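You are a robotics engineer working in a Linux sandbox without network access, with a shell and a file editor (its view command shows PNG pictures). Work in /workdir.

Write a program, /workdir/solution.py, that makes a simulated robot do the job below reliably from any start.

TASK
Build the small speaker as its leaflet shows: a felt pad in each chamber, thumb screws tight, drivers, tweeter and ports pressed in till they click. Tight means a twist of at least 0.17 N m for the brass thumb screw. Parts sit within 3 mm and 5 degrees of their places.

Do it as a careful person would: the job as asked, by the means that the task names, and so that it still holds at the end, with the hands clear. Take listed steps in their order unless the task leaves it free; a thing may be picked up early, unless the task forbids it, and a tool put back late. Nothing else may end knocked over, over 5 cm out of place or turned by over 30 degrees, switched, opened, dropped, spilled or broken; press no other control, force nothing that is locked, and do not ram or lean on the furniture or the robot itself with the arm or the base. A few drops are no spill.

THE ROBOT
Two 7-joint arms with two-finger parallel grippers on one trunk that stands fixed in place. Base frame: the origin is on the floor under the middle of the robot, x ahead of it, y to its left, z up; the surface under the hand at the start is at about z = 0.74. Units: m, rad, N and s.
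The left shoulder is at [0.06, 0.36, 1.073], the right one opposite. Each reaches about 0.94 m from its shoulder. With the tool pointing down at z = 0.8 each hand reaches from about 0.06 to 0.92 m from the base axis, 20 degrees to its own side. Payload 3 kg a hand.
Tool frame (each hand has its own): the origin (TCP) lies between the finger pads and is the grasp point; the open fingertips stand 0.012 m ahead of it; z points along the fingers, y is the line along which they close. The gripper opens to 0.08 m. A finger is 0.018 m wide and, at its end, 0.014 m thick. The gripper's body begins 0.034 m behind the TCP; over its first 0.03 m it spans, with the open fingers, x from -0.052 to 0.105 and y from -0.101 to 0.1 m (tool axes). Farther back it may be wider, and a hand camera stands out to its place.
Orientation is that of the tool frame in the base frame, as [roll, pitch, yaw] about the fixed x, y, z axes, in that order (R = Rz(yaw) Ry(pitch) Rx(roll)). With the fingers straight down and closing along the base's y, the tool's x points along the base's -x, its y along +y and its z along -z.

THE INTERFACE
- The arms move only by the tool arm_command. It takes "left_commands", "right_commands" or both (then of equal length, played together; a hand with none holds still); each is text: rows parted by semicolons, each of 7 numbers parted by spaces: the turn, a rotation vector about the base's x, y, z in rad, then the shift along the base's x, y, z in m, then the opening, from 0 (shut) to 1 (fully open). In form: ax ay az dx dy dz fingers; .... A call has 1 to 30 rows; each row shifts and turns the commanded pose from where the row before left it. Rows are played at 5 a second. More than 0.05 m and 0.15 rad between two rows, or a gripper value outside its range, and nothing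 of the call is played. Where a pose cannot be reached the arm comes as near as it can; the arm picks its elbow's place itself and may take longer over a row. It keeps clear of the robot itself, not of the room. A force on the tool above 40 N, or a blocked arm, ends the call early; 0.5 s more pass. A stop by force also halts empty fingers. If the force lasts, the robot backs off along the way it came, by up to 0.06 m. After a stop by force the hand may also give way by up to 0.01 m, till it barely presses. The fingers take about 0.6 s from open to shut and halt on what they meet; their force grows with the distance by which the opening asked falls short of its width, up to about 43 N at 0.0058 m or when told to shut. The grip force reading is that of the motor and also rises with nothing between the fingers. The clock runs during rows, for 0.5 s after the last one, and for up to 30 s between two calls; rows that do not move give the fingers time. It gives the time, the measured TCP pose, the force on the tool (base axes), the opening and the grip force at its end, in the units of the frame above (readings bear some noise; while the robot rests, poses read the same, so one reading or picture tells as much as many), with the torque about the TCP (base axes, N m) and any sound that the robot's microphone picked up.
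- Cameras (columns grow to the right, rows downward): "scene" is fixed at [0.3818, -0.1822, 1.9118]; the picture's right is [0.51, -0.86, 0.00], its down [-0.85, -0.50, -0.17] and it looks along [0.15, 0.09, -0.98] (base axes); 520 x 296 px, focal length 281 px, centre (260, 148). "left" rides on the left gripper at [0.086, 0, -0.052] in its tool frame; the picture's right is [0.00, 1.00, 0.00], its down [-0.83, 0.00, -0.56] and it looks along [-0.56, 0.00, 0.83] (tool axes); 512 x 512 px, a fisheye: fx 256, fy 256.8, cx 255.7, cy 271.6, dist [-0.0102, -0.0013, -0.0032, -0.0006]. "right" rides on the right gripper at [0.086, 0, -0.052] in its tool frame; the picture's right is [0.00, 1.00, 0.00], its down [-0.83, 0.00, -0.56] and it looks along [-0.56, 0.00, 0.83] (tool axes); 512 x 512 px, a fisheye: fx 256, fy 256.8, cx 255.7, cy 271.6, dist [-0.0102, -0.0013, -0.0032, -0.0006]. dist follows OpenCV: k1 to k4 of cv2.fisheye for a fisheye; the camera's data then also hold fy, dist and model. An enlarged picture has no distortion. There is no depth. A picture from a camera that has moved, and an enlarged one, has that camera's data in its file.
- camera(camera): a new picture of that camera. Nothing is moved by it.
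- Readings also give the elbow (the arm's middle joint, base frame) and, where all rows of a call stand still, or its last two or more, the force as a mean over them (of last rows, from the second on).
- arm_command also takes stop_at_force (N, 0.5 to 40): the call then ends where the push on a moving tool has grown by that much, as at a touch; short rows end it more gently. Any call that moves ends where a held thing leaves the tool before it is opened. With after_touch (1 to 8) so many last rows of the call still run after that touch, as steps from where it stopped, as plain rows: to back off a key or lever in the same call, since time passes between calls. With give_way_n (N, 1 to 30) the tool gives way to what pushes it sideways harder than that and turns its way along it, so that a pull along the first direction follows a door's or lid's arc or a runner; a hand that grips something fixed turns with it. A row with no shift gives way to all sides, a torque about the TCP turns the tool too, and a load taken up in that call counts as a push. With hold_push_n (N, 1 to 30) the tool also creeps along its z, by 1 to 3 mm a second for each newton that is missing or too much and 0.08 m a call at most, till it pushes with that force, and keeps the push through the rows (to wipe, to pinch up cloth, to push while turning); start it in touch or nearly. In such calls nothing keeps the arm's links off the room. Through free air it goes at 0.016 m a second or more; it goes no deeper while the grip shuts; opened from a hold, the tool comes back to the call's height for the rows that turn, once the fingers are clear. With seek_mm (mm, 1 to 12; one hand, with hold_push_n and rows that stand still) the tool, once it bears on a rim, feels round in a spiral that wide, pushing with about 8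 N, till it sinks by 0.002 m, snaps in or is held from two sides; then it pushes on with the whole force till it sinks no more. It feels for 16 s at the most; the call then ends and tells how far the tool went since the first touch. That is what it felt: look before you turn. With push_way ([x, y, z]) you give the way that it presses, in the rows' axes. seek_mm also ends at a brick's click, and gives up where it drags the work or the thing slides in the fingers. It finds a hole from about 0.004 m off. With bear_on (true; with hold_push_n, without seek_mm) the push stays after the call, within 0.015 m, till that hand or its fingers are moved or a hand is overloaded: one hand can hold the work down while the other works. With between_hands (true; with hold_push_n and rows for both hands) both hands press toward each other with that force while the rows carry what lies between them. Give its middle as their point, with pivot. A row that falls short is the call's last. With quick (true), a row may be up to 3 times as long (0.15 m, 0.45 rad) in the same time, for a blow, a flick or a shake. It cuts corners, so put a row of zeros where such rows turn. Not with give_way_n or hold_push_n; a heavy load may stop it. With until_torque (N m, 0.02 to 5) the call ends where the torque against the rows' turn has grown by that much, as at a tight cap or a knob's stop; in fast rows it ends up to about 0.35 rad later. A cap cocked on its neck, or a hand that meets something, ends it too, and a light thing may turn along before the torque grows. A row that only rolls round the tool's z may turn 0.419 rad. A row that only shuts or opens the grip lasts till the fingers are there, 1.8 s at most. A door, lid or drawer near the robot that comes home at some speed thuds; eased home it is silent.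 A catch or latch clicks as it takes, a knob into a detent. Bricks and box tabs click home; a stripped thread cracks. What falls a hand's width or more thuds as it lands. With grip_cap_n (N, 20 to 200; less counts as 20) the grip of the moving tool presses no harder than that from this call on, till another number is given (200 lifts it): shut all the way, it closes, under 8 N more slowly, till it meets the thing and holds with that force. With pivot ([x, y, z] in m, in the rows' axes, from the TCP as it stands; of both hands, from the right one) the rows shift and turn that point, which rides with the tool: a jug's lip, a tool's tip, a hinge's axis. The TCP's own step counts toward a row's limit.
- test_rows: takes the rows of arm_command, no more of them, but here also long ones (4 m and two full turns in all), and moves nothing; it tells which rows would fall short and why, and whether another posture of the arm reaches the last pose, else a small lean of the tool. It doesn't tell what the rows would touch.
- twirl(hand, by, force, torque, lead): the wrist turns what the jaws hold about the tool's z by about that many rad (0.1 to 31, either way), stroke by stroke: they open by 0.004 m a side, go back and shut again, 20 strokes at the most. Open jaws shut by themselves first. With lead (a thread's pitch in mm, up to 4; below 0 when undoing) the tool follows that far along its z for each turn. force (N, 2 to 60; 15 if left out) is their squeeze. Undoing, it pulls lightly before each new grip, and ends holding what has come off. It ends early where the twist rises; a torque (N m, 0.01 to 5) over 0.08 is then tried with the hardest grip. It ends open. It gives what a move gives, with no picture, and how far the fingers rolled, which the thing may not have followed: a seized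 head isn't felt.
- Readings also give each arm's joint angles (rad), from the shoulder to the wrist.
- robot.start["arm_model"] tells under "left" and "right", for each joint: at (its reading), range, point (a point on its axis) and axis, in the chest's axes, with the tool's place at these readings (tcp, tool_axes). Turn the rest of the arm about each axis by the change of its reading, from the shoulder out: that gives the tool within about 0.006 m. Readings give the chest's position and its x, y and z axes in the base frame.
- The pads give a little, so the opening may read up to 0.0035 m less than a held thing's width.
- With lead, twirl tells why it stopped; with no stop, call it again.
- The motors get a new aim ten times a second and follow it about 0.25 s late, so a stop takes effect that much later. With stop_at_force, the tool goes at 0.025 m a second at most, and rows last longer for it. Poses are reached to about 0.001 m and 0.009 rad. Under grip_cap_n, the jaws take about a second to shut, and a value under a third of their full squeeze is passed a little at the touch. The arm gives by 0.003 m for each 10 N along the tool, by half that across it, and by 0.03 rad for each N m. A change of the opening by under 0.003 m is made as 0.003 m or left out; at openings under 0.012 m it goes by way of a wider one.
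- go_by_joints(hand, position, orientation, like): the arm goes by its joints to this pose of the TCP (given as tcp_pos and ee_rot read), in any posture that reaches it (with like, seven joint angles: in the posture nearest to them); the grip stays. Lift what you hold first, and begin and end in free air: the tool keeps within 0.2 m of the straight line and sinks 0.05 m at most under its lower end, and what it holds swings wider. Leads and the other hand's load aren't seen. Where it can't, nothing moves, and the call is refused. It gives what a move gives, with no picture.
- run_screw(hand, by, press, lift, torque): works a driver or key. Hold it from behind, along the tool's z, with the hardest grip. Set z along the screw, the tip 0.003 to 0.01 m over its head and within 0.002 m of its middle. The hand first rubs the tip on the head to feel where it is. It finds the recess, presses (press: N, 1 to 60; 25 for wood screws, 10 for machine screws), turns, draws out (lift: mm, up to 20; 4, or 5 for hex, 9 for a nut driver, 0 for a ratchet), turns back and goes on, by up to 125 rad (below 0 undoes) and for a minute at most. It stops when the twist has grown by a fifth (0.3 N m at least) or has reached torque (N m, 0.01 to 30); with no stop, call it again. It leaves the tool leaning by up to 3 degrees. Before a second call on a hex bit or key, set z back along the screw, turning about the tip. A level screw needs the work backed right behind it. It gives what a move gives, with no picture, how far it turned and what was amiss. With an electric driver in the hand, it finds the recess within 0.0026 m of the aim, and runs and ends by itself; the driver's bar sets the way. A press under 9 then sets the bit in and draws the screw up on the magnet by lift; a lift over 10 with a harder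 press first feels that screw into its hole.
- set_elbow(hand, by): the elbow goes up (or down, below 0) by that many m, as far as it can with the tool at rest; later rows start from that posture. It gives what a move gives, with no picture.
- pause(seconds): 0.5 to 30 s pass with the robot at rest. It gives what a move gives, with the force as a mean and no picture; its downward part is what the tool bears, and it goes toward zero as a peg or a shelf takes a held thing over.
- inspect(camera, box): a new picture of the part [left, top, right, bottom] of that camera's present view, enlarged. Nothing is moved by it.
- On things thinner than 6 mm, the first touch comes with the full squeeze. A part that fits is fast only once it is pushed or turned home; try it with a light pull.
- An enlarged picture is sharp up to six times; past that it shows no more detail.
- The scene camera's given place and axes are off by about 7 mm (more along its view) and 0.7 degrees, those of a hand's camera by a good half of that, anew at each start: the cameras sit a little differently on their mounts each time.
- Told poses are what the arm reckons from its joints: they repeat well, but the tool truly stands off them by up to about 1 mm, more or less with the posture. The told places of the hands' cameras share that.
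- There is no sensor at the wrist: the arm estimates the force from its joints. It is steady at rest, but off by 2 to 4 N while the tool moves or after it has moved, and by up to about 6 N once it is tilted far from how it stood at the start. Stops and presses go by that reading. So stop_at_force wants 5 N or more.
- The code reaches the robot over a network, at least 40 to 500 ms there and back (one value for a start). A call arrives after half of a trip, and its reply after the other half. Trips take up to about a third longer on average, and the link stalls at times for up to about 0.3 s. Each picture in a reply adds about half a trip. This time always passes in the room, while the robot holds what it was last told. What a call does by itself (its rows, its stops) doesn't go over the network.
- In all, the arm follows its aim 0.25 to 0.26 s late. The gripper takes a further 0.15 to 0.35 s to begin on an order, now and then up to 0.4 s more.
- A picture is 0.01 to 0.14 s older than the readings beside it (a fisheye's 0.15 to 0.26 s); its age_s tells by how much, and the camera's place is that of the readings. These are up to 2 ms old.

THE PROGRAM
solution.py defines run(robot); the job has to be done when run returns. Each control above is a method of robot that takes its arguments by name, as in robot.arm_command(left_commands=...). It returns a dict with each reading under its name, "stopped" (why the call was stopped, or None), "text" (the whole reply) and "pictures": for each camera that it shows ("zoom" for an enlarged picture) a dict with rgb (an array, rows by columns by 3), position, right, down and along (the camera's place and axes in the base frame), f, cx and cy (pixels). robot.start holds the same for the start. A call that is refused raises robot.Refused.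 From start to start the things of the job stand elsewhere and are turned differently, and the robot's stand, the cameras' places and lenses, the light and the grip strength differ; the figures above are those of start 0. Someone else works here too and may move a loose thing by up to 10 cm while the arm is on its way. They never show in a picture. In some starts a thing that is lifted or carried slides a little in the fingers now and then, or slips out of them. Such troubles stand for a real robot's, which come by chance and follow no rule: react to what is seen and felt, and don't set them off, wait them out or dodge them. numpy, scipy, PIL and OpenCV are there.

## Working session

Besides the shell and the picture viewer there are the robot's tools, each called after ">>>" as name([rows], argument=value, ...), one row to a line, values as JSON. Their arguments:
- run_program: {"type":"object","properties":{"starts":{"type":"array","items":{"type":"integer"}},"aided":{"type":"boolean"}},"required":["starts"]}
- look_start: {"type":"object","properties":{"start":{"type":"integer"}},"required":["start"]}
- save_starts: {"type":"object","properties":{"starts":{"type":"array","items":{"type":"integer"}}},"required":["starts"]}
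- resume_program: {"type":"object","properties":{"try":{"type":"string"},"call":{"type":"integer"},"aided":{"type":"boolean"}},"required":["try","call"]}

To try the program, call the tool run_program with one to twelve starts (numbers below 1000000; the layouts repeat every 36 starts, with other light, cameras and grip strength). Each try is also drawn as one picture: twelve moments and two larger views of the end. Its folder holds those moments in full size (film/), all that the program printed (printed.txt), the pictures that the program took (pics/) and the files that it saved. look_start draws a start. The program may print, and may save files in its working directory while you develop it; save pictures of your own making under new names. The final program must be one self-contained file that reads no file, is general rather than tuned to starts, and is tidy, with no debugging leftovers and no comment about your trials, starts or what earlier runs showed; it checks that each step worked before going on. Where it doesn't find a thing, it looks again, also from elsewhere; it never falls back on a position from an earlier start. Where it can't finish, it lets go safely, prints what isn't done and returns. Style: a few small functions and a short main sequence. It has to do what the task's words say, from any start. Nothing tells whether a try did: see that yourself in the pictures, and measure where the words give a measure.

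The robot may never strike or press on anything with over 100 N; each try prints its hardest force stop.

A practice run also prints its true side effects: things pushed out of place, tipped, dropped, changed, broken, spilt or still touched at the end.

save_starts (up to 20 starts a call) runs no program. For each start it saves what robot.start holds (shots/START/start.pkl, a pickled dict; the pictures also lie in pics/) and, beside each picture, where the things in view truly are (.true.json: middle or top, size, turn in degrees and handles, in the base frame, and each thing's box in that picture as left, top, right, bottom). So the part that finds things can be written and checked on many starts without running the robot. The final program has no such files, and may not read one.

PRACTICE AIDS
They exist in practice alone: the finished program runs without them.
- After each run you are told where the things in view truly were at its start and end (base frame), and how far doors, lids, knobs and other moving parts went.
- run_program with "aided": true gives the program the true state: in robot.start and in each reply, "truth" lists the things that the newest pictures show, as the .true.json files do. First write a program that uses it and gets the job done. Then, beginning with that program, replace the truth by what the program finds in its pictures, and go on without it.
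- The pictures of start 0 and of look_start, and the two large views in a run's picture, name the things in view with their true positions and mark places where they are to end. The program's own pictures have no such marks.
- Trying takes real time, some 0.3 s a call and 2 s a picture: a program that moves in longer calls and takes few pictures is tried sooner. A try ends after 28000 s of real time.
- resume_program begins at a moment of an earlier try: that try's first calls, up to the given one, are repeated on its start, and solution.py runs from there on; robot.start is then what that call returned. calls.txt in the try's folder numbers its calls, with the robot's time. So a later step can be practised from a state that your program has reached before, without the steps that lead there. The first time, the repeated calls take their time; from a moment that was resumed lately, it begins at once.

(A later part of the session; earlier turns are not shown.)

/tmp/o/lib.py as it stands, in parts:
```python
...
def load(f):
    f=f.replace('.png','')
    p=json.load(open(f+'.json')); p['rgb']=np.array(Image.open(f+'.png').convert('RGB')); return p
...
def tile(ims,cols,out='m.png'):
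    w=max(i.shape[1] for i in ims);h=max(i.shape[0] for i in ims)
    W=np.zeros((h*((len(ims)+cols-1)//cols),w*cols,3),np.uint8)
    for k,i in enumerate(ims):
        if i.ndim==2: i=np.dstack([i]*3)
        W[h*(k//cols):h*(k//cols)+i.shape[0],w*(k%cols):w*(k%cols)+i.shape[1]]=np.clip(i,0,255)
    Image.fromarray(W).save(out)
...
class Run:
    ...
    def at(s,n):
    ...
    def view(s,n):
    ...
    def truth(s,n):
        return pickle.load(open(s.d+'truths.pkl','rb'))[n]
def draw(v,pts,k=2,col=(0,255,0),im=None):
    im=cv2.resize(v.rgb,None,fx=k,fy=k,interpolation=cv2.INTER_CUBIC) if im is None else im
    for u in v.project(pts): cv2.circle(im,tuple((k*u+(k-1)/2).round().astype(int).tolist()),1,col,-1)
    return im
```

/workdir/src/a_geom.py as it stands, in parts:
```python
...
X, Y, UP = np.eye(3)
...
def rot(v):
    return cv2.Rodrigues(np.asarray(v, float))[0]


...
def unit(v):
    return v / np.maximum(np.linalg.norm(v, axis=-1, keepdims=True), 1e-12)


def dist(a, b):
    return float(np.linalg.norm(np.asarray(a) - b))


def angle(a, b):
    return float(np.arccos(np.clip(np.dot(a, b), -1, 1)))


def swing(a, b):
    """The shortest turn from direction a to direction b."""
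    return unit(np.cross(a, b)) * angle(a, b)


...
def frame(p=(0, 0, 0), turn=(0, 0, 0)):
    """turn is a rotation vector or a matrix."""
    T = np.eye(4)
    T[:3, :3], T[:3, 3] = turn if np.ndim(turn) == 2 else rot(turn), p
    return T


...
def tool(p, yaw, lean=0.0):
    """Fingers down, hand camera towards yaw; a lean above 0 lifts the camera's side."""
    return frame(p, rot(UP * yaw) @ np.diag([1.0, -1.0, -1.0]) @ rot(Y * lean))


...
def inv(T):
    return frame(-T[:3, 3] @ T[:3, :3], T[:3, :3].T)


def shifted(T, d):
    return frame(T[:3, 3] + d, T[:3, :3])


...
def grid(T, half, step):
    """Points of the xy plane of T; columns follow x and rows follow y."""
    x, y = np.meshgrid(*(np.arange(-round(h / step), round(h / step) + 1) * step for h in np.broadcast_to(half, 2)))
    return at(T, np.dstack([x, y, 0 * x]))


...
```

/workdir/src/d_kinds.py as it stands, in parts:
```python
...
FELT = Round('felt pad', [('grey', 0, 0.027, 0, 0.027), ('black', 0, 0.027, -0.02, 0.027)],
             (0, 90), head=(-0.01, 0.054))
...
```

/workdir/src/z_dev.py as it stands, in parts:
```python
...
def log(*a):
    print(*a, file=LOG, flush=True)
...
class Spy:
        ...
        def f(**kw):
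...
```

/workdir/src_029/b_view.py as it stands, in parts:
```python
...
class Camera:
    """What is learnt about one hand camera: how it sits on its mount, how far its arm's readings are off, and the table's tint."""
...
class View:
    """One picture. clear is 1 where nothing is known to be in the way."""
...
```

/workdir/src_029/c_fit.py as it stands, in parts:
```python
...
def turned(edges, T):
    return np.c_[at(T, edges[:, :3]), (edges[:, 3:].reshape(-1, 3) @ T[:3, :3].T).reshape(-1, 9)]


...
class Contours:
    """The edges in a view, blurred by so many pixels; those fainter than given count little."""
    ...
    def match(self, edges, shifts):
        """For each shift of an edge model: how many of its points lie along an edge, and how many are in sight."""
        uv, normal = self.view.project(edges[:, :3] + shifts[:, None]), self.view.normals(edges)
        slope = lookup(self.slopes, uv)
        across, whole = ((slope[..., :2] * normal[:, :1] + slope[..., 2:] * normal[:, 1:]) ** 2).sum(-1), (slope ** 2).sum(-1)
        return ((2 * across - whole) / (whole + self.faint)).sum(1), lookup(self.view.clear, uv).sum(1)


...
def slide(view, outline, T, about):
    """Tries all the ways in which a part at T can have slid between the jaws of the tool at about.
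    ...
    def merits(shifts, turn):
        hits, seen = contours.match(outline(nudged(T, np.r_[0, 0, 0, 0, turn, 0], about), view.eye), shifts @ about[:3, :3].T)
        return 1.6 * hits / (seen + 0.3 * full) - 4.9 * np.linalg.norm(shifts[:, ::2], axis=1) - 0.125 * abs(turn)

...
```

```bash
cd /workdir && cat src/b_view.py && cat src/i_carry.py && cat lib.py
```

```text
# ---------------------------------------------------------------- pictures

def lookup(image, uv):
    uv = uv.astype(np.float32)
    return cv2.remap(image, uv[..., 0].copy(), uv[..., 1].copy(), cv2.INTER_LINEAR)


class Camera:
    """What is learnt about one hand camera: how it sits on its mount, how far its arm's readings are off, and the table's tint."""

    def __init__(self):
        self.mount, self.offset, self.wood = np.zeros(6), np.zeros(3), np.zeros(3, np.float32)


class View:
    """One picture. clear is 1 where nothing is known to be in the way."""

    def __init__(self, picture, camera):
        u, _, vt = np.linalg.svd(np.c_[picture['right'], picture['down'], picture['along']])
        self.camera, self.told = camera, frame(picture['position'], u @ vt)
        self.focal = np.array([picture['f'], picture.get('fy', picture['f'])])
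        self.centre, self.lens = np.array([picture['cx'], picture['cy']]), picture.get('dist')
        rgb = cv2.GaussianBlur(picture['rgb'].astype(np.float32), (0, 0), 0.7)
        r, g, b = np.log(cv2.split(rgb + 6))
        self.tint = np.dstack([r - b, g - (r + b) / 2, (r + g + b) / 3])  # warmth, green, light
        self.glare = (rgb[..., :2].min(2) > 246).astype(np.float32)
        self.shade = {'light': rgb.mean(2), 'warmth': 100 * (r - b)}
        self.clear = np.zeros(r.shape, np.float32)
        self.clear[3:-3, 3:-3] = 1
        if self.lens is not None:
            self.clear *= cv2.circle(0 * self.clear, tuple(self.centre.astype(int).tolist()), 266, 1, -1)
        self.settle()

    def settle(self):
        self.T = shifted(self.told, self.camera.offset) @ frame(self.camera.mount[:3], self.camera.mount[3:])
        self.eye = self.T[:3, 3]

    def project(self, points):
        c = (np.asarray(points) - self.eye) @ self.T[:3, :3]
        if self.lens is None:
            return c[..., :2] / np.maximum(c[..., 2:], 1e-3) * self.focal + self.centre
        r = np.maximum(np.hypot(c[..., 0], c[..., 1]), 1e-9)
        off = np.arctan2(r, c[..., 2])
        bent = off * np.polyval([*self.lens[::-1], 1], np.minimum(off, 1.5) ** 2)
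        return c[..., :2] * (bent / r)[..., None] * self.focal + self.centre

    def normals(self, edges):
        """The ways across the edges in the picture."""
        return unit(self.project(edges[:, :3] + 1e-3 * edges[:, 3:6]) - self.project(edges[:, :3]))[:, ::-1] * [-1, 1]

    def sample(self, image, points):
        return lookup(image, self.project(points))

    def without(self, *bodies):
        """This view with the given convex bodies (clouds of points) blotted out."""
        other = copy(self)
        other.clear = self.clear.copy()
        for points in bodies:
            points = points[unit(points - self.eye) @ self.T[:3, 2] > 0.05]
            if len(points):
                hull = cv2.convexHull(self.project(points).round().astype(np.int32))
                cv2.drawContours(cv2.fillConvexPoly(other.clear, hull, 0), [hull], 0, 0, 3)
        return other

    def signs(self, points, blur=0):
        """How much the points look like each stuff, from -1 to 1, and whether they are in sight."""
        uv = self.project(points)
        warmth, green, light = cv2.split(lookup(self.tint, uv) - self.camera.wood)
        clear = (lookup(self.clear, uv) > 0.99).astype(np.float32)
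        if blur:
            light -= cv2.GaussianBlur(light * clear, (0, 0), blur) / (cv2.GaussianBlur(clear, (0, 0), blur) + 1e-6)
        elif clear.any():
            light -= np.percentile(light[clear > 0], 70)
        grey = np.minimum(-warmth / 0.08 - 2.5, light / 0.2 + 5)
        signs = {'grey': grey, 'black': np.maximum(grey, (-light - 2 * warmth - 0.85) / 0.3),
                 'brass': np.maximum(np.minimum(green / 0.03 - 2, warmth / 0.05 + 6), np.minimum(light / 0.1 - 4, 0)),
                 'red': np.minimum(-green / 0.02 - 1.5, warmth / 0.05 + 5)}
        sure = clear * (1 - lookup(self.glare, uv))
        return {stuff: np.clip(sign, -1, 1) * sure for stuff, sign in signs.items()}, clear

    def worth(self, points):
        """Near, steep views are worth most."""
        ray = self.eye - points
        return np.maximum(ray[..., 2], 0) / (ray ** 2).sum(-1)


def best_views(views, point, n=3):
    """The n views that show the surroundings of the point best."""
    patch = grid(frame(point), 0.02, 0.01)
    sight = [v.sample(v.clear, patch).mean() for v in views]
    ranked = sorted((-v.worth(point) * s, i) for i, (v, s) in enumerate(zip(views, sight)) if s > 0.5)
    return [views[i] for _, i in ranked[:n]]


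def peaks(score, n, apart):
    """Row and column of the n highest peaks."""
    tops = np.argwhere((score >= cv2.dilate(score, np.ones((2 * apart + 1,) * 2))) & (score > 0))
    return sorted(map(tuple, tops), key=lambda i: -score[i])[:n]


# ---------------------------------------------------------------- fetching a part

def picks(bench, arm, T, grips, margin):
    """Yields (cost, grip) for the grips that the arm can take on the part at T, if need be a little higher."""
    grips = grips + [g._replace(jaws=g.width + 0.009, cost=g.cost + 1) for g in grips if g.width]
    poses, shapes, costs = [T @ g.G for g in grips], [whole_hand(g.jaws) for g in grips], [g.cost for g in grips]
    for cost, i, pose in options(bench, arm, poses, shapes, costs, 0.005, margin):
        yield cost, grips[i]._replace(G=inv(T) @ pose)


def slants():
    """Orientations of a tool that points more or less down, with its jaws nearly level."""
    leans = np.radians([-46, -40, -33, -25, -14, 0, 14, 25, 33, 40, 46, 52])
    return [rot(UP * yaw) @ rot(X * side) @ tool(0, 0, lean)[:3, :3]
            for yaw, lean, side in product(compass(36), leans, (0, 0.17, -0.17, 0.33, -0.33))]


def rough_grips(kind, T, aside):
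    """Grips on a small part from all sides, good only for moving it; the jaws draw it in from so far aside.

    Skew ones and those that barely reach it cost more."""
    grips = []
    for R, (hold, _), short in product(slants(), kind.holds, (0, 0.005, 0.01)):
        G = inv(T) @ backed(frame(at(T, UP * hold) - unit(R[:, 2] * [1, 1, 0]) * short, R), 0.002)
        x, y, z = at(inv(G), kind.points).T
        passed, pinched = y[(np.abs(x) < 0.018) & (z < 0.015)], y[(np.abs(x) < 0.008) & (z < 0.008)]
        if z.min() > -0.031 and len(pinched) and (jaws := round(np.ptp(passed) + 0.009 + 2 * abs(aside), 3)) <= 0.08:
            cost = 4 * abs(G[2, 1]) + 150 * short + 300 * (np.ptp(passed) - np.ptp(pinched))
            grips.append(Grip(G @ frame(Y * ((passed.min() + passed.max()) / 2 + aside)), 0, jaws, False, cost))
    return grips


def depth(kind, seat):
    """How far below the rim the seated part ends."""
    return kind.length - seat[2, 3]


def placings(bench, arm, kind, held, jaws, seats):
    """Yields (cost, seat, turned seat) for the ways in which the arm can put a part that it holds so."""
    ways = [(seat, seat @ level(0, 0, 0, turn)) for seat in seats for turn in kind.turns]
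    poses = [bench.cabinet @ turned_seat @ inv(held) for _, turned_seat in ways]
    costs = [3 * dist(at(T, X * 0.086)[:2], bench.cabinet[:2, 3]) for T in poses]
    slack = max(0.006, depth(kind, seats[0]) - 0.012)
    for cost, i, _ in options(bench, arm, poses, [whole_hand(round(jaws, 3))] * len(poses), costs, slack):
        yield cost, *ways[i]


def apart(first, second):
    """Whether two hands can have these grips at once."""
    a, b = ([at(grip.G, piece) for width in (grip.width, grip.jaws) for piece in hand(width)[:6]]
            + [at(grip.G, np.vstack(hand(0)[6:]))] for grip in (first, second))
    gap = lambda p, q: cKDTree(np.vstack(p)).query(np.vstack(q), distance_upper_bound=0.02)[0].min()
    return gap(a[-1:], b) > 0.009 and gap(a, b[-1:]) > 0.009 and gap(a, b) > 0.003


def retreat(giving, taking):
    """The poses through which the giving hand draws back from the taking one."""
    return [shifted(backed(giving, back), 0.6 * min(back, 0.05) * taking[:3, 2]) for back in (0.017, 0.034, 0.05, 0.07, 0.09)]


def meeting(bench, giver, first, second):
    """A pose of the part, over a free place, at which the other hand can take it over; or None."""
    taker, relief = bench.other(giver), bench.relief(0.02)
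    across = unit(first.G[:3, 2] - second.G[:3, 2])
    down = unit(np.cross(np.cross(across, first.G[:3, 2] + second.G[:3, 2] - 0.05 * first.G[:3, 0]), across))
    side = Y * np.sign(taker.home[1, 3])
    R = np.c_[side, -UP, np.cross(side, -UP)] @ np.array([across, down, np.cross(across, down)])
    shape = np.vstack([at(backed(grip.G, back), whole_hand(grip.jaws)) for grip in (first, second) for back in (0, 0.09)])
    poses = []
    for (k, spot), yaw, pitch in product(enumerate(bench.free_spots()[::7]), (0, 0.5, -0.5), (0, -0.4)):
        P = frame(spot, rot(UP * yaw) @ rot(Y * pitch) @ R)
        rise = lift(np.maximum(relief, TABLE + 0.04), at(P, shape)) + 0.025
        poses.append((20 * rise + abs(yaw) + abs(pitch) + 4 * abs(spot[1]) + 0.025 * k, shifted(P, UP * rise)))
    for _, P in sorted(poses, key=lambda pose: pose[0]):
        giving, taking = P @ first.G, P @ second.G
        if P[2, 3] < 1.1 and reaches(giver, giving, relief, 0.1) and reaches(taker, taking, relief, 0.1):
            if len(drift(giver, giver.chain.posture(giving)[0], way := retreat(giving, taking), relief)) == len(way):
                return P
    return None


def plan(bench, kind, T, seats):
    """Which arm takes the part with which grip, and the second grip and the meeting if it is handed over; or None."""
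    failures, dice = bench.failures(kind, T), np.random.default_rng(len(bench.in_vain))

    def best(grips, n, margin=0.003):
        grips = [grip._replace(cost=grip.cost + failures * dice.random()) for grip in grips]  # not the same way again
        found = [(cost, arm, grip) for arm in bench.arms for cost, grip in islice(picks(bench, arm, T, grips, margin), n)]
        return sorted(found, key=lambda pick: pick[0])

    def seating(arm, grip):
        return next(placings(bench, arm, kind, inv(grip.G), grip.width + 0.01, seats), [np.inf])[0]

    finals = [grip for grip in kind.grips if grip.final]
    cost, arm, grip = min([(cost + seating(arm, grip), arm, grip) for cost, arm, grip in best(finals, 5)]
                          + [(np.inf, None, None)], key=lambda way: way[0])
    if cost < np.inf:
        return arm, grip, None
    others = best([grip for grip in kind.grips if not grip.final], 6)
    for _, arm, grip in others if kind is not FELT else []:
        seconds = (g for g in sorted(finals, key=lambda g: g.G[2, 2]) if angle(g.G[:3, 2], grip.G[:3, 2]) > 1.2 and apart(grip, g))
        for second in islice(seconds, 3):
            if seating(bench.other(arm), second) < np.inf and (P := meeting(bench, arm, grip, second)) is not None:
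                return arm, grip, (second, P)
    rough = lambda aside: best(rough_grips(kind, T, aside), 1, 0.001)
    for _, arm, grip in best(kind.grips, 1) or rough(0) or rough(0.012) or rough(-0.012):
        return arm, grip._replace(final=False), None
    return None


def drag(bench, kind, T):
    """Draws a part that no hand can grip inward, with the shut fingertips pressed on its top, if can be on the far side."""
    points, shut, relief = at(T, kind.points), whole_hand(0), bench.relief(0)
    top = points[points[:, 2] > points[:, 2].max() - 0.002].mean(0)
    ways, poses, costs = [], [], []
    for turn in (0, 0.4, -0.4, 0.8, -0.8):
        way = 0.06 * rot(UP * turn) @ unit(((0.54, 0, 0) - top) * [1, 1, 0])
        blocked = max(lift(relief, points + np.linspace(0, way, 8)[1:, None]).max(), 0)
        for R, beyond in product(slants(), (0.004, 0)):
            lowest = np.r_[np.clip(-5 * R[2, :2], -1, 1) * (0.009, 0.014), 0.012]
            ways.append(way)
            poses.append(frame(top - beyond * unit(way) - R @ lowest, R))
            costs.append(abs(turn) + 100 * blocked - 300 * beyond)
    swept = lambda: (np.r_[shut, shut + way @ pose[:3, :3]] for way, pose in zip(ways, poses))
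    arm, i, goal = cheapest([(arm, options(bench, arm, poses, swept(), costs)) for arm in bench.arms], f'the {kind.name}')
    arm.jaws = 0
    travel(bench, arm, shifted(goal, UP * 0.02), [goal])
    arm.feel(shifted(goal, -UP * 0.006), force=6)
    arm.play(STILL * 3, **PUSH_DOWN)
    arm.follow([shifted(arm.aim, ways[i])], pace=0.003, **PUSH_DOWN)
    arm.follow([shifted(arm.aim, UP * 0.04)])


def pick(bench, arm, kind, T, grip):
    """Takes the part at T, after a last look that it is still there."""
    arm.jaws = grip.jaws
    travel(bench, arm, backed(T @ grip.G, 0.05), [T @ grip.G])
    bottom = at(T, kind.points)[:, 2].min()
    seen, merit = kind.fit(bench.masked([arm.zoom(kind, T)], bottom, 0.8 * kind.length), T, FLAT)
    if merit < 0.35 or dist(at(seen, kind.middle), at(T, kind.middle)) > 0.015:
        raise Mishap(f'the {kind.name} is no longer there')
    T = seen if isinstance(kind, Plate) else T  # one view does not place a round part better than three did
    goal = T @ grip.G
    arm.move(backed(goal, 0.025))
    arm.feel(goal)
    if dist(arm.p, goal[:3, 3]) > 0.004:
        raise Mishap(f'the hand met something on its way to the {kind.name}')
    arm.grasp(kind, T, grip)
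    arm.feel(shifted(arm.aim, 0.03 * (T[:3, 2] if T[2, 2] > 0.75 else UP)), force=5.5 if T[2, 3] > RIM else 15)
    if arm.stopped:
        arm.feel(goal)
        arm.release()
        raise Mishap(f'the {kind.name} is stuck')


def hand_over(bench, giver, first, second, P):
    """Passes the load, at the pose P, to the other hand, which it returns."""
    taker, kind = bench.other(giver), giver.load
    travel(bench, giver, P @ inv(giver.held), retreat(P @ inv(giver.held), P @ second.G))
    giver.check_load()
    if angle(P[:3, 2], (giver.T @ giver.held)[:3, 2]) > 0.12:
        first = first._replace(G=inv(giver.held))
        if not apart(first, second) or (P := meeting(bench, giver, first, second)) is None:
            raise Mishap(f'the {kind.name} has turned in the fingers')
        return hand_over(bench, giver, first, second, P)
    P = giver.T @ giver.held
    taker.jaws, goal = second.jaws, P @ second.G
    travel(bench, taker, backed(goal, 0.06), [goal], alone=False)
    taker.move(backed(goal, 0.02))
    taker.feel(goal)
    giver.play(STILL[:1], giver.aim)
    taker.grasp(kind, P, second)
    giver.release(0.01)
    giver.let_go_at = None
    giver.move(*retreat(giver.aim, goal))
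    park(bench, giver)
    taker.play(STILL[:1], taker.aim)  # its reading tells whether the part is still there
    return taker


def lay_down(bench, arm):
    """Puts the load down on a free place, tilted as nearly as can be the way it is best picked up."""
    shape, kind, poses, costs = arm.shape(), arm.load, [], []
    for (k, spot), yaw, lean in product(enumerate(bench.free_spots()[:60:6]), compass(8), np.radians(range(-20, 51, 10))):
        T = tool(spot, yaw, lean)
        poses.append(shifted(T, UP * (TABLE - at(T @ arm.held, kind.points)[:, 2].min())))
        costs.append(0.15 * k + 5 * abs(angle((T @ arm.held)[:3, 2], UP) - kind.tilts[0]))
    costs += np.random.default_rng(int(1e5 * arm.p[2])).random(len(poses))
    _, _, T = cheapest([(arm, options(bench, arm, poses, [shape] * len(poses), costs, 0.03, 0.015))], 'a free place')
    travel(bench, arm, shifted(T, UP * 0.02))
    arm.feel(shifted(T, -UP * 0.003), force=6)
    arm.release(0.01)


def in_a_seat(bench, T, seats):
    gaps = [np.abs(T[:3, 3] - at(bench.cabinet, seat[:3, 3])) for seat in seats]
    return T[2, 2] > 0.98 and any((gap < (0.03, 0.03, 0.007)).all() for gap in gaps)


def fetch(bench, kind, seats):
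    """Returns an arm that holds a part of this kind ready for one of the seats. An awkward one is first laid down elsewhere."""
    for _ in range(4):
        T = locate(bench, kind)
        if not (way := plan(bench, kind, T, seats)):
            bench.leads[kind].append(T)
            if T[2, 3] > RIM - 0.03:
                raise Mishap(f'no hand gets to the {kind.name}')
            drag(bench, kind, T)
            continue
        arm, grip, passing = way
        arm.let_go_at = T
        bench.in_vain.append((kind.name, at(T, kind.middle)))
        if in_a_seat(bench, T, seats) and bench.failures(kind, T) < 2:
            raise Mishap(f'the {kind.name} may need only finishing')
        pick(bench, arm, kind, T, grip)
        bench.in_vain.pop()
        if passing:
            return hand_over(bench, arm, grip, *passing)
        if grip.final:
            return arm
        lay_down(bench, arm)
        bench.leads[kind].insert(0, arm.let_go_at)
        arm.let_go_at = None
    raise Mishap(f'no good grip on the {kind.name} was found')


import glob,json,pickle,sys,os,warnings
from PIL import Image
for f in sorted(glob.glob('/workdir/src/[a-w]_*.py')): exec(compile(open(f).read(),f,'exec'))
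np.set_printoptions(precision=4, suppress=True, linewidth=220)
def load(f):
    f=f.replace('.png','')
    p=json.load(open(f+'.json')); p['rgb']=np.array(Image.open(f+'.png').convert('RGB')); return p
def show(T):
    return f"{T[:3,3].round(4)} yaw {np.degrees(heading(T[:3,0])):.2f} z {T[:3,2].round(3)}"
def tile(ims,cols,out='m.png'):
    w=max(i.shape[1] for i in ims);h=max(i.shape[0] for i in ims)
    W=np.zeros((h*((len(ims)+cols-1)//cols),w*cols,3),np.uint8)
    for k,i in enumerate(ims):
        if i.ndim==2: i=np.dstack([i]*3)
        W[h*(k//cols):h*(k//cols)+i.shape[0],w*(k%cols):w*(k%cols)+i.shape[1]]=np.clip(i,0,255)
    Image.fromarray(W).save(out)
def crop(v,rgb,point,half,n=100):
    "upright crop + function that maps 3d points into it"
    T=along(point,point-v.eye); im=cv2.remap(rgb,*[a.astype(np.float32).copy() for a in np.moveaxis(v.project(grid(T,half,half/n)),-1,0)],cv2.INTER_CUBIC)
    f=dist(point,v.eye)*n/half
    def to(P):
        c=(P-v.eye)@T[:3,:3]; return c[:,:2]/c[:,2:]*f+n
    return im,to

import re
class Run:
    "views and bench of a logged run, by call number"
    def __init__(s,run,start):
        s.d=f'/workdir/runs/{run:03d}_start{start}/' ; s.log=open(s.d+'log.txt').read().split('\n')
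        fs=[f for f in sorted(glob.glob(s.d+'pics/*.png'),key=lambda f:int(os.path.basename(f).split('_')[0])) if not os.path.basename(f).startswith('000_')]
        s.calls=[];op={'left':.08,'right':.08};P={}
        for l in s.log:
            m=re.match(r'  #(\d+) (camera|inspect) (\w+)',l)
            if m: s.calls.append((int(m[1]),m[2],m[3],op[m[3]]))
            for h,w in re.findall(r' ([LR]) p\[[^]]*\] F\[[^]]*\] w([\d.]+)',l): op['left' if h=='L' else 'right']=float(w)
        s.files={c[0]:(f,)+c[1:] for c,f in zip(s.calls,fs)}
        s.states=sorted(int(f.split('_')[-1][:-4]) for f in glob.glob(s.d+'state_[0-9]*.pkl'))
        s.at(0)
    def at(s,n):
        k=max([k for k in s.states if k<=n],default=s.states[0] if s.states else 'learn')
        s.st=st=pickle.load(open(s.d+f'state_{k}.pkl','rb'))
        class R: start=st['start']
        s.bench=b=Bench([Arm(R,'left'),Arm(R,'right')])
        K={k.name:k for k in (BRACE,FELT,BAFFLE,SCREW,DRIVER,TWEETER,PORT)}
        d=dict(st['bench']); d['leads']={K[k]:v for k,v in d['leads'].items()}; d['fitted']=[(K[k],x) for k,x in d['fitted']]
        b.__dict__.update(d)
        L=[re.search(r"'\[(.*?)\] yaw (\S+)",l) for l in s.log if l.startswith('> best_found leaflet')][-2:]
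        if len(L)==2: b.tall=[x for m in L for x in easel(level(*np.array(m[1].split(),float)[:2],TABLE,np.radians(float(m[2]))))]
        for a,(m,w) in zip(b.arms,st['cams']): a.camera.mount,a.camera.wood=m,w
        b.arms[0].camera.offset=st.get('offset',np.zeros(3))
        return b
    def view(s,n):
        f,ctl,side,w=s.files[n]; arm=s.bench.arms[side=='right']; p=load(f); v=View(p,arm.camera)
        if ctl=='camera': v.clear[415:]=0; T=v.told@inv(arm.perch)
        else:
            pos=[l for l in s.log if (m:=re.match(r'  #(\d+) .* [LR] p\[',l)) and int(m[1])<n and f' {side[0].upper()} p[' in l][-1]
            q=np.array(eval(pos.split(' || ')[1])); T=arm.chain.forward(q)[0]; T[:3,3]=v.told[:3,3]-T[:3,:3]@arm.perch[:3,3]
            m=re.search(r'rot(\[[^]]*\])',pos)
            if m: T=frame(eval(re.search(r'p(\[[^]]*\])',pos)[1]),Rotation.from_euler('xyz',eval(m[1])).as_matrix())
        T=shifted(T,arm.camera.offset); v=v.without(*(at(T,piece) for piece in hand(round(w,3))[:6])); v.rgb=p['rgb']; v.tool=T; v.arm=arm
        return v
    def truth(s,n):
        return pickle.load(open(s.d+'truths.pkl','rb'))[n]
def draw(v,pts,k=2,col=(0,255,0),im=None):
    im=cv2.resize(v.rgb,None,fx=k,fy=k,interpolation=cv2.INTER_CUBIC) if im is None else im
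    for u in v.project(pts): cv2.circle(im,tuple((k*u+(k-1)/2).round().astype(int).tolist()),1,col,-1)
    return im
```

View /workdir/m.png

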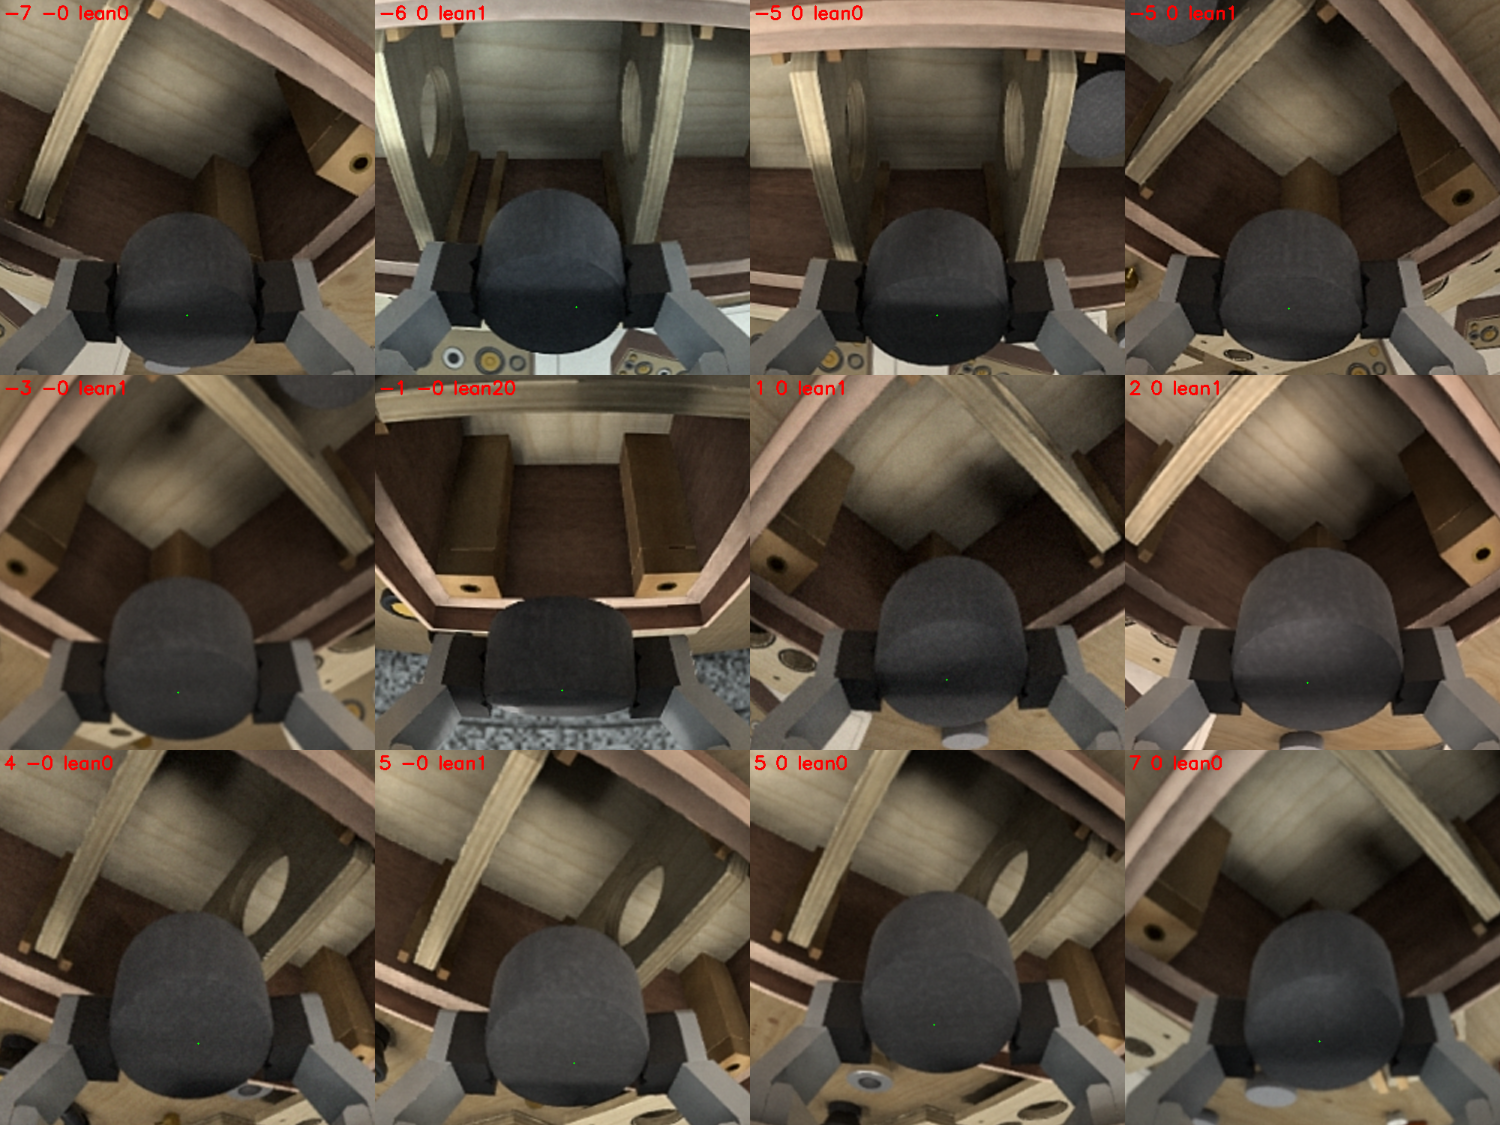

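```bash
cd /workdir && cat > t98.py <<'EOF'
from lib import *
o,meta=pickle.load(open('felt.pkl','rb'))
rows=[]
for k,(d,n) in enumerate(meta):
    if d=='025_start48': continue
    R=Run(int(d[:3]),int(d[9:])); R.at(n); v=R.view(n); w=R.files[n][3]
    ln=[i for i,l in enumerate(R.log) if l.startswith(f'  #{n} ')][0]
    m=[m for l in R.log[:ln] if (m:=re.match(r'< grasp \S+ held \[(.*?)\] z \[(.*?)\]',l))][-1]
    p,z=np.array(m[1].split(),float),np.array(m[2].split(),float)
    held=frame(p,rot(swing(UP,z)))
    fs=[t for t in R.truth(n) if t['name']=='felt pad']; f=min(fs,key=lambda t:dist(t['centre'],v.tool[:3,3]))
    rows.append((d,n,w,held,v,np.array(f['centre']),f['tilt']))
    v.arm=None
pickle.dump([(d,n,w,held,{k:x for k,x in v.__dict__.items() if k!='camera'},v.camera.__dict__,c,t) for d,n,w,held,v,c,t in rows],open('felt2.pkl','wb'))
print(len(rows),[round(r[2],4) for r in rows][:10])
EOF
time python t98.py
cat > t99.py <<'EOF'
from lib import *
rows=pickle.load(open('felt2.pkl','rb')); out=[]; ims=[]
bx,by=float(sys.argv[1]),float(sys.argv[2])
for d,n,w,held,vd,cd,c,tilt in rows:
    v=View.__new__(View); v.__dict__.update(vd); v.camera=Camera(); v.camera.__dict__.update(cd)
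    held=held.copy(); held[1,3]=0; T=v.tool@held
    S=v.tool@np.diag([bx,(w+by)/0.054,1,1])@inv(v.tool)
    outline=lambda T,eye: turned(FELT.outline(T,at(np.linalg.inv(S),eye)),S)
    seen,merit=slide(v,outline,T,v.tool)
    e=at(inv(v.tool),at(seen,FELT.middle))-at(inv(v.tool),c); e0=at(inv(v.tool),at(T,FELT.middle))-at(inv(v.tool),c)
    out.append((*e*1000,*e0*1000,merit,np.degrees(angle(seen[:3,2],T[:3,2])),tilt))
    if len(ims)<12 and len(out)%5==0: ims.append(cv2.resize(draw(v,outline(seen,v.eye)[:,:3],2)[360:860,260:760],(375,375)))
o=np.array(out); print('e xyz | before xyz | merit turn tilt'); print('med',np.median(o,0).round(2)); print('std',o.std(0).round(2)); print(o[np.argsort(-np.abs(o[:,0]))[:8]].round(1)); tile(ims,4)
EOF
time python t99.py 1 0
```

```text
68 [0.0367, 0.0367, 0.0367, 0.0386, 0.0386, 0.0386, 0.0367, 0.0367, 0.0367, 0.0378]
e xyz | before xyz | merit turn tilt
med [ 0.45  0.12  0.89  0.37 -0.32 -0.09  0.78 19.84  0.  ]
std [ 2.89  0.89  4.02  2.53  1.15  2.77  0.07 13.68  0.82]
[[  8.9  -2.  -12.5   1.1   0.4 -20.8   0.8  34.8   0. ]
 [ -7.3  -0.    6.8   4.9  -2.   -0.3   0.8  41.8   0. ]
 [ -6.2  -2.5   3.5  -2.4  -1.3   2.5   0.7  26.9   1. ]
 [  5.8  -0.3  -5.4   2.6   0.9  -0.2   0.9  12.    0. ]
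 [  5.6   1.1  -5.4   1.5   1.1   0.4   0.8  11.    0. ]
 [  5.2   0.5   4.4   3.2  -0.3  -1.2   0.7  19.    0. ]
 [  5.2   0.4  -8.2   1.2  -1.6   0.4   0.7  39.    0. ]
 [ -4.9   0.1   4.6  -0.    1.3   2.3   0.7  17.9   3. ]]
real	0m11.245s
user	0m9.159s
sys	0m1.996s

real	2m34.353s
user	2m28.651s
sys	0m14.559s
```

```bash
cd /workdir && cat > t100.py <<'EOF'
from lib import *
rows=pickle.load(open('felt2.pkl','rb')); out=[]; ims=[]
bx,by=float(sys.argv[1]),float(sys.argv[2])
for d,n,w,held,vd,cd,c,tilt in rows[::6]:
    v=View.__new__(View); v.__dict__.update(vd); v.camera=Camera(); v.camera.__dict__.update(cd)
    T=v.tool@held; T=shifted(T,c-at(T,FELT.middle))
    S=v.tool@np.diag([bx,(w+by)/0.054,1,1])@inv(v.tool)
    outline=lambda T,eye: turned(FELT.outline(T,at(np.linalg.inv(S),eye)),S)
    ims.append(cv2.resize(draw(v,outline(T,v.eye)[:,:3],2)[460:800,340:680],(375,375)))
tile(ims,4)
EOF
python t100.py 1 0
```

```text
(no output)
```

View /workdir/m.png

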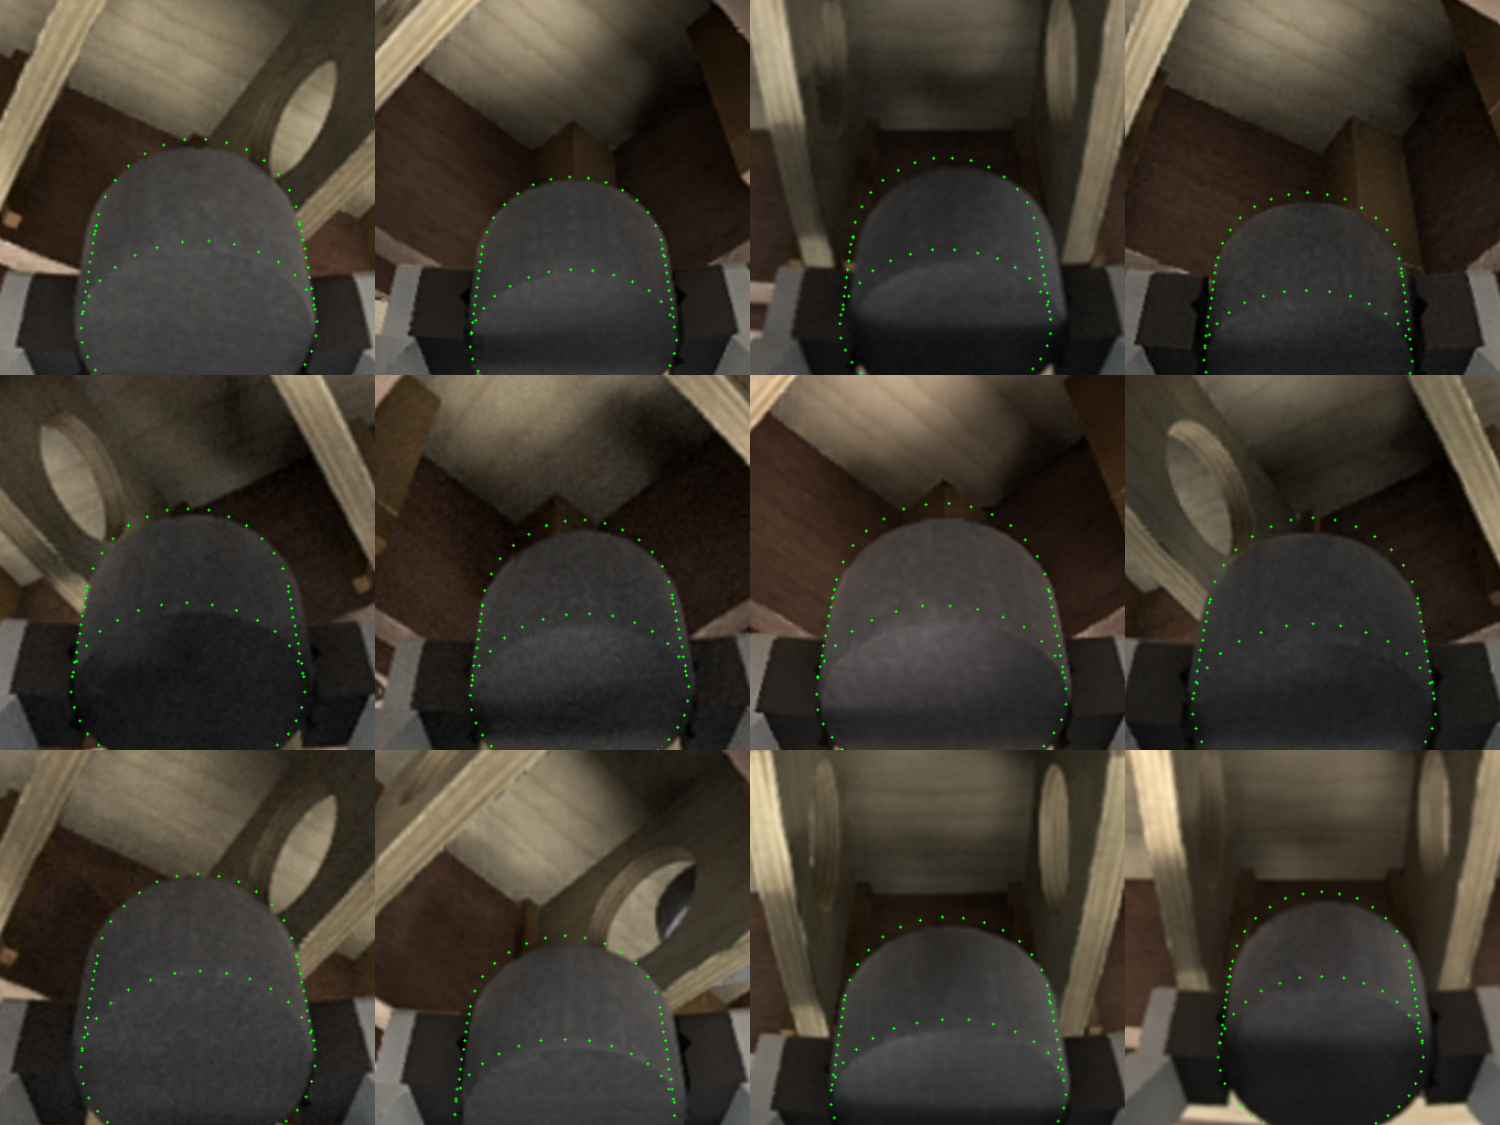

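```bash
cd /workdir && cat > t101.py <<'EOF'
from lib import *
rows=pickle.load(open('felt2.pkl','rb'))
V=[]
for d,n,w,held,vd,cd,c,tilt in rows:
    v=View.__new__(View); v.__dict__.update(vd); v.camera=Camera(); v.camera.__dict__.update(cd); V.append(v)
for bx,by,blur,faint in ((1,0,1,.05),(1,0,2.5,.022),(0.93,0,1,.05),(0.93,0.002,1,.05),(0.93,0.002,0.7,.15),(0.9,0.002,1.5,.03)):
    out=[]
    for (d,n,w,held,vd,cd,c,tilt),v in zip(rows,V):
        held=held.copy(); held[1,3]=0; T=v.tool@held
        S=v.tool@np.diag([bx,(w+by)/0.054,1,1])@inv(v.tool)
        edges=turned(FELT.outline(T,at(np.linalg.inv(S),v.eye)),S)
        ax=unit(v.tool[:3,0]*[1,1,0]); ay=np.cross(UP,ax)
        shifts=np.array([a*ax+b*ay for a in np.arange(-0.012,0.0121,0.0005) for b in np.arange(-.002,.0021,.0005)])
        hits,seen=Contours(v,blur,faint).match(edges,shifts); merits=hits/(seen+20)
        e0=at(T,FELT.middle)-c; e=e0+shifts[merits.argmax()]
        out.append((e@ax*1000,e@ay*1000,e0@ax*1000,e0@ay*1000,e0[2]*1000,merits.max(),np.degrees(angle(v.tool[:3,2],-UP))))
    o=np.array(out); print(bx,by,blur,faint,'med',np.median(o,0).round(2),'mad',(1.48*np.median(np.abs(o-np.median(o,0)),0)).round(2),'std',o.std(0).round(2))
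print(o[np.argsort(-np.abs(o[:,0]-np.median(o[:,0])))[:12]].round(1))
EOF
time python t101.py
```

```text
1 0 1 0.05 med [-1.62 -0.12  0.59  0.32  0.02  0.51  0.46] mad [1.   0.66 2.83 1.11 0.54 0.08 0.3 ] std [1.97 0.77 2.57 1.15 2.75 0.09 7.56]
1 0 2.5 0.022 med [-1.53 -0.09  0.59  0.32  0.02  0.51  0.46] mad [1.51 0.65 2.83 1.11 0.54 0.09 0.3 ] std [3.75 0.72 2.57 1.15 2.75 0.09 7.56]
0.93 0 1 0.05 med [-0.09 -0.09  0.59  0.32  0.02  0.55  0.46] mad [0.95 0.8  2.83 1.11 0.54 0.09 0.3 ] std [1.55 0.71 2.57 1.15 2.75 0.1  7.56]
0.93 0.002 1 0.05 med [-0.5  -0.1   0.59  0.32  0.02  0.55  0.46] mad [0.94 0.73 2.83 1.11 0.54 0.1  0.3 ] std [2.33 0.74 2.57 1.15 2.75 0.1  7.56]
0.93 0.002 0.7 0.15 med [-0.53 -0.18  0.59  0.32  0.02  0.48  0.46] mad [0.95 0.64 2.83 1.11 0.54 0.11 0.3 ] std [1.6  0.78 2.57 1.15 2.75 0.1  7.56]
0.9 0.002 1.5 0.03 med [ 0.23 -0.23  0.59  0.32  0.02  0.55  0.46] mad [0.98 0.57 2.83 1.11 0.54 0.09 0.3 ] std [2.39 0.79 2.57 1.15 2.75 0.09 7.56]
[[-11.4  -0.8   0.6  -0.3   0.6   0.6  20.4]
 [ 11.4  -2.4   1.4  -1.4   6.1   0.2   9.9]
 [ -5.9  -0.3  -0.4  -1.3  -2.2   0.4   9.9]
 [  5.5  -0.5   2.5  -1.    3.7   0.5   0.3]
 [ -3.4   0.8  -2.4   1.3  -2.5   0.5   0.5]
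 [ -2.2   1.1  -1.7  -0.9  -1.9   0.5   0.1]
 [ -2.1   1.5   1.4   0.5  -1.    0.4   9.8]
 [ -1.6  -0.9   1.9   1.1  -1.    0.4   0.3]
 [  2.    2.6   3.5   0.6  -0.5   0.4  19.9]
 [  1.8  -0.3  -1.2  -0.8   0.5   0.7   0.5]
 [ -1.3  -0.5  -1.3  -2.   -1.9   0.5   0.3]
 [ -1.3  -0.9  -2.8   0.6  -0.8   0.6   0.3]]
real	0m10.209s
user	0m9.914s
sys	0m0.468s
```

```bash
cd /workdir && cat > t102.py <<'EOF'
from lib import *
rows=pickle.load(open('felt2.pkl','rb')); O,meta=pickle.load(open('felt.pkl','rb')); O=np.array([o for o,m in zip(O,meta) if m[0]!='025_start48'])
def trace2(views, outline, T, half):
    shifts = grid(frame(), half, 0.0006).reshape(-1, 3)
    matches = [Contours(view, 0.7, 0.15).match(outline(T, view.eye), shifts) for view in views]
    hits, seen = np.sum(matches + [np.zeros((2, len(shifts)))], 0)
    merits = hits / (seen + 35) - 10 * np.linalg.norm(shifts, axis=1)
    return shifted(T, shifts[merits.argmax()]), merits.max()
out=[]
for (d,n,w,held,vd,cd,c,tilt),o in zip(rows,O):
    v=View.__new__(View); v.__dict__.update(vd); v.camera=Camera(); v.camera.__dict__.update(cd)
    T0=v.tool@held; held=held.copy(); held[1,3]=0; T=v.tool@held
    S=v.tool@np.diag([0.93,0.7,1,1])@inv(v.tool)
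    seen,m=trace2([v],lambda T,eye: turned(FELT.outline(T,at(np.linalg.inv(S),eye)),S),T,0.009)
    ax=unit(v.tool[:3,0]*[1,1,0]); ay=np.cross(UP,ax); e=at(seen,FELT.middle)-c; corr=at(seen,FELT.middle)-at(T0,FELT.middle)
    out.append((e@ax*1000,e@ay*1000,o[1],o[2],o[1]-corr@ax*1000,o[2]-corr@ay*1000,m,o[3],o[4],o[8],o[9],o[10]))
o=np.array(out); print('meas err xy | land xy | land after xy | merit | drop xy | cab xy | lean'); print('med',np.median(o,0).round(2)); print('mad',(1.48*np.median(np.abs(o-np.median(o,0)),0)).round(2)); print('std',o.std(0).round(2))
print('>3mm before',(np.hypot(o[:,2],o[:,3])>3).mean(),'after',(np.hypot(o[:,4],o[:,5])>3).mean())
for k in np.argsort(-np.hypot(o[:,4],o[:,5]))[:16]: print(o[k].round(2),rows[k][:2])
print(np.sort(o[:,6]).round(2)[:12])
EOF
time python t102.py
```

```text
meas err xy | land xy | land after xy | merit | drop xy | cab xy | lean
med [-0.18 -0.13 -1.   -0.38 -0.07 -0.22  0.39  0.09  0.18  0.04 -0.15  0.44]
mad [0.93 0.61 1.95 1.56 1.33 1.64 0.1  0.49 0.68 0.7  0.64 0.36]
std [1.25 0.79 2.39 1.54 1.69 1.59 0.1  0.56 0.73 0.78 0.66 7.58]
>3mm before 0.35294117647058826 after 0.20588235294117646
[ 1.42 -0.03 -1.92 -1.34 -4.5  -1.06  0.47  0.52 -0.32 -0.43 -0.12  0.21] ('025_start38', 149)
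[ 4.62 -0.55 -2.12  0.71 -4.24  1.09  0.35  0.9  -0.76  0.49 -0.78  0.15] ('024_start13', 118)
[-1.84 -0.31 -1.43 -0.35  3.9   1.81  0.15 -0.13  0.18 -0.59 -0.7  20.11] ('024_start7', 141)
[ 2.35  0.9   2.66  2.92  0.46  4.05  0.32  0.65  1.44 -0.14 -0.01 30.02] ('025_start36', 141)
[-1.33 -1.17  1.39 -1.44  3.54  1.05  0.32  0.22  0.35  0.26 -1.28  0.34] ('025_start47', 120)
[ 0.95 -0.22 -4.96  2.59 -2.55  2.66  0.38  0.68 -0.28  0.1   0.2   9.81] ('025_start49', 143)
[-0.7  -0.08 -3.73  0.62  1.92  3.03  0.42  0.13 -0.27 -1.21  0.41  0.39] ('025_start41', 121)
[ 0.51  0.23 -4.03 -0.32 -1.33  3.22  0.23  0.34 -0.42 -0.82 -0.04 10.43] ('024_start6', 146)
[-1.39 -2.64 -2.58  1.78  0.24  3.18  0.1   0.5   1.02  0.16  0.24  9.8 ] ('025_start37', 121)
[-0.02 -0.32  2.3  -0.96 -2.85 -1.22  0.41 -0.86  0.07 -0.59 -0.54 40.  ] ('024_start9', 136)
[ 0.17 -0.73  1.33  2.92 -1.23  2.81  0.38  0.23 -0.63  0.83  0.73  0.35] ('024_start8', 140)
[ 0.81  2.12 -1.   -1.17 -0.61 -2.98  0.08 -0.53  1.13  0.45  1.28  0.17] ('025_start43', 120)
[-0.43 -0.37 -2.28  2.11  2.99  0.51  0.3   0.35  0.46  2.87 -0.47 20.4 ] ('025_start43', 140)
[-0.79 -1.1   5.23 -1.94  2.96  0.52  0.35  0.72  0.62  0.52 -1.47 10.03] ('025_start47', 149)
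[ 0.65  0.28 -2.99  1.54 -2.99 -0.16  0.4  -0.1   0.2   0.89 -0.52 20.4 ] ('024_start4', 141)
[-0.11 -0.13 -1.7  -1.05 -2.84 -0.94  0.41  0.45  0.04 -0.54 -0.45  0.69] ('024_start8', 121)
[0.08 0.1  0.15 0.23 0.23 0.23 0.24 0.24 0.24 0.24 0.26 0.27]
real	0m5.613s
user	0m4.736s
sys	0m1.214s
```

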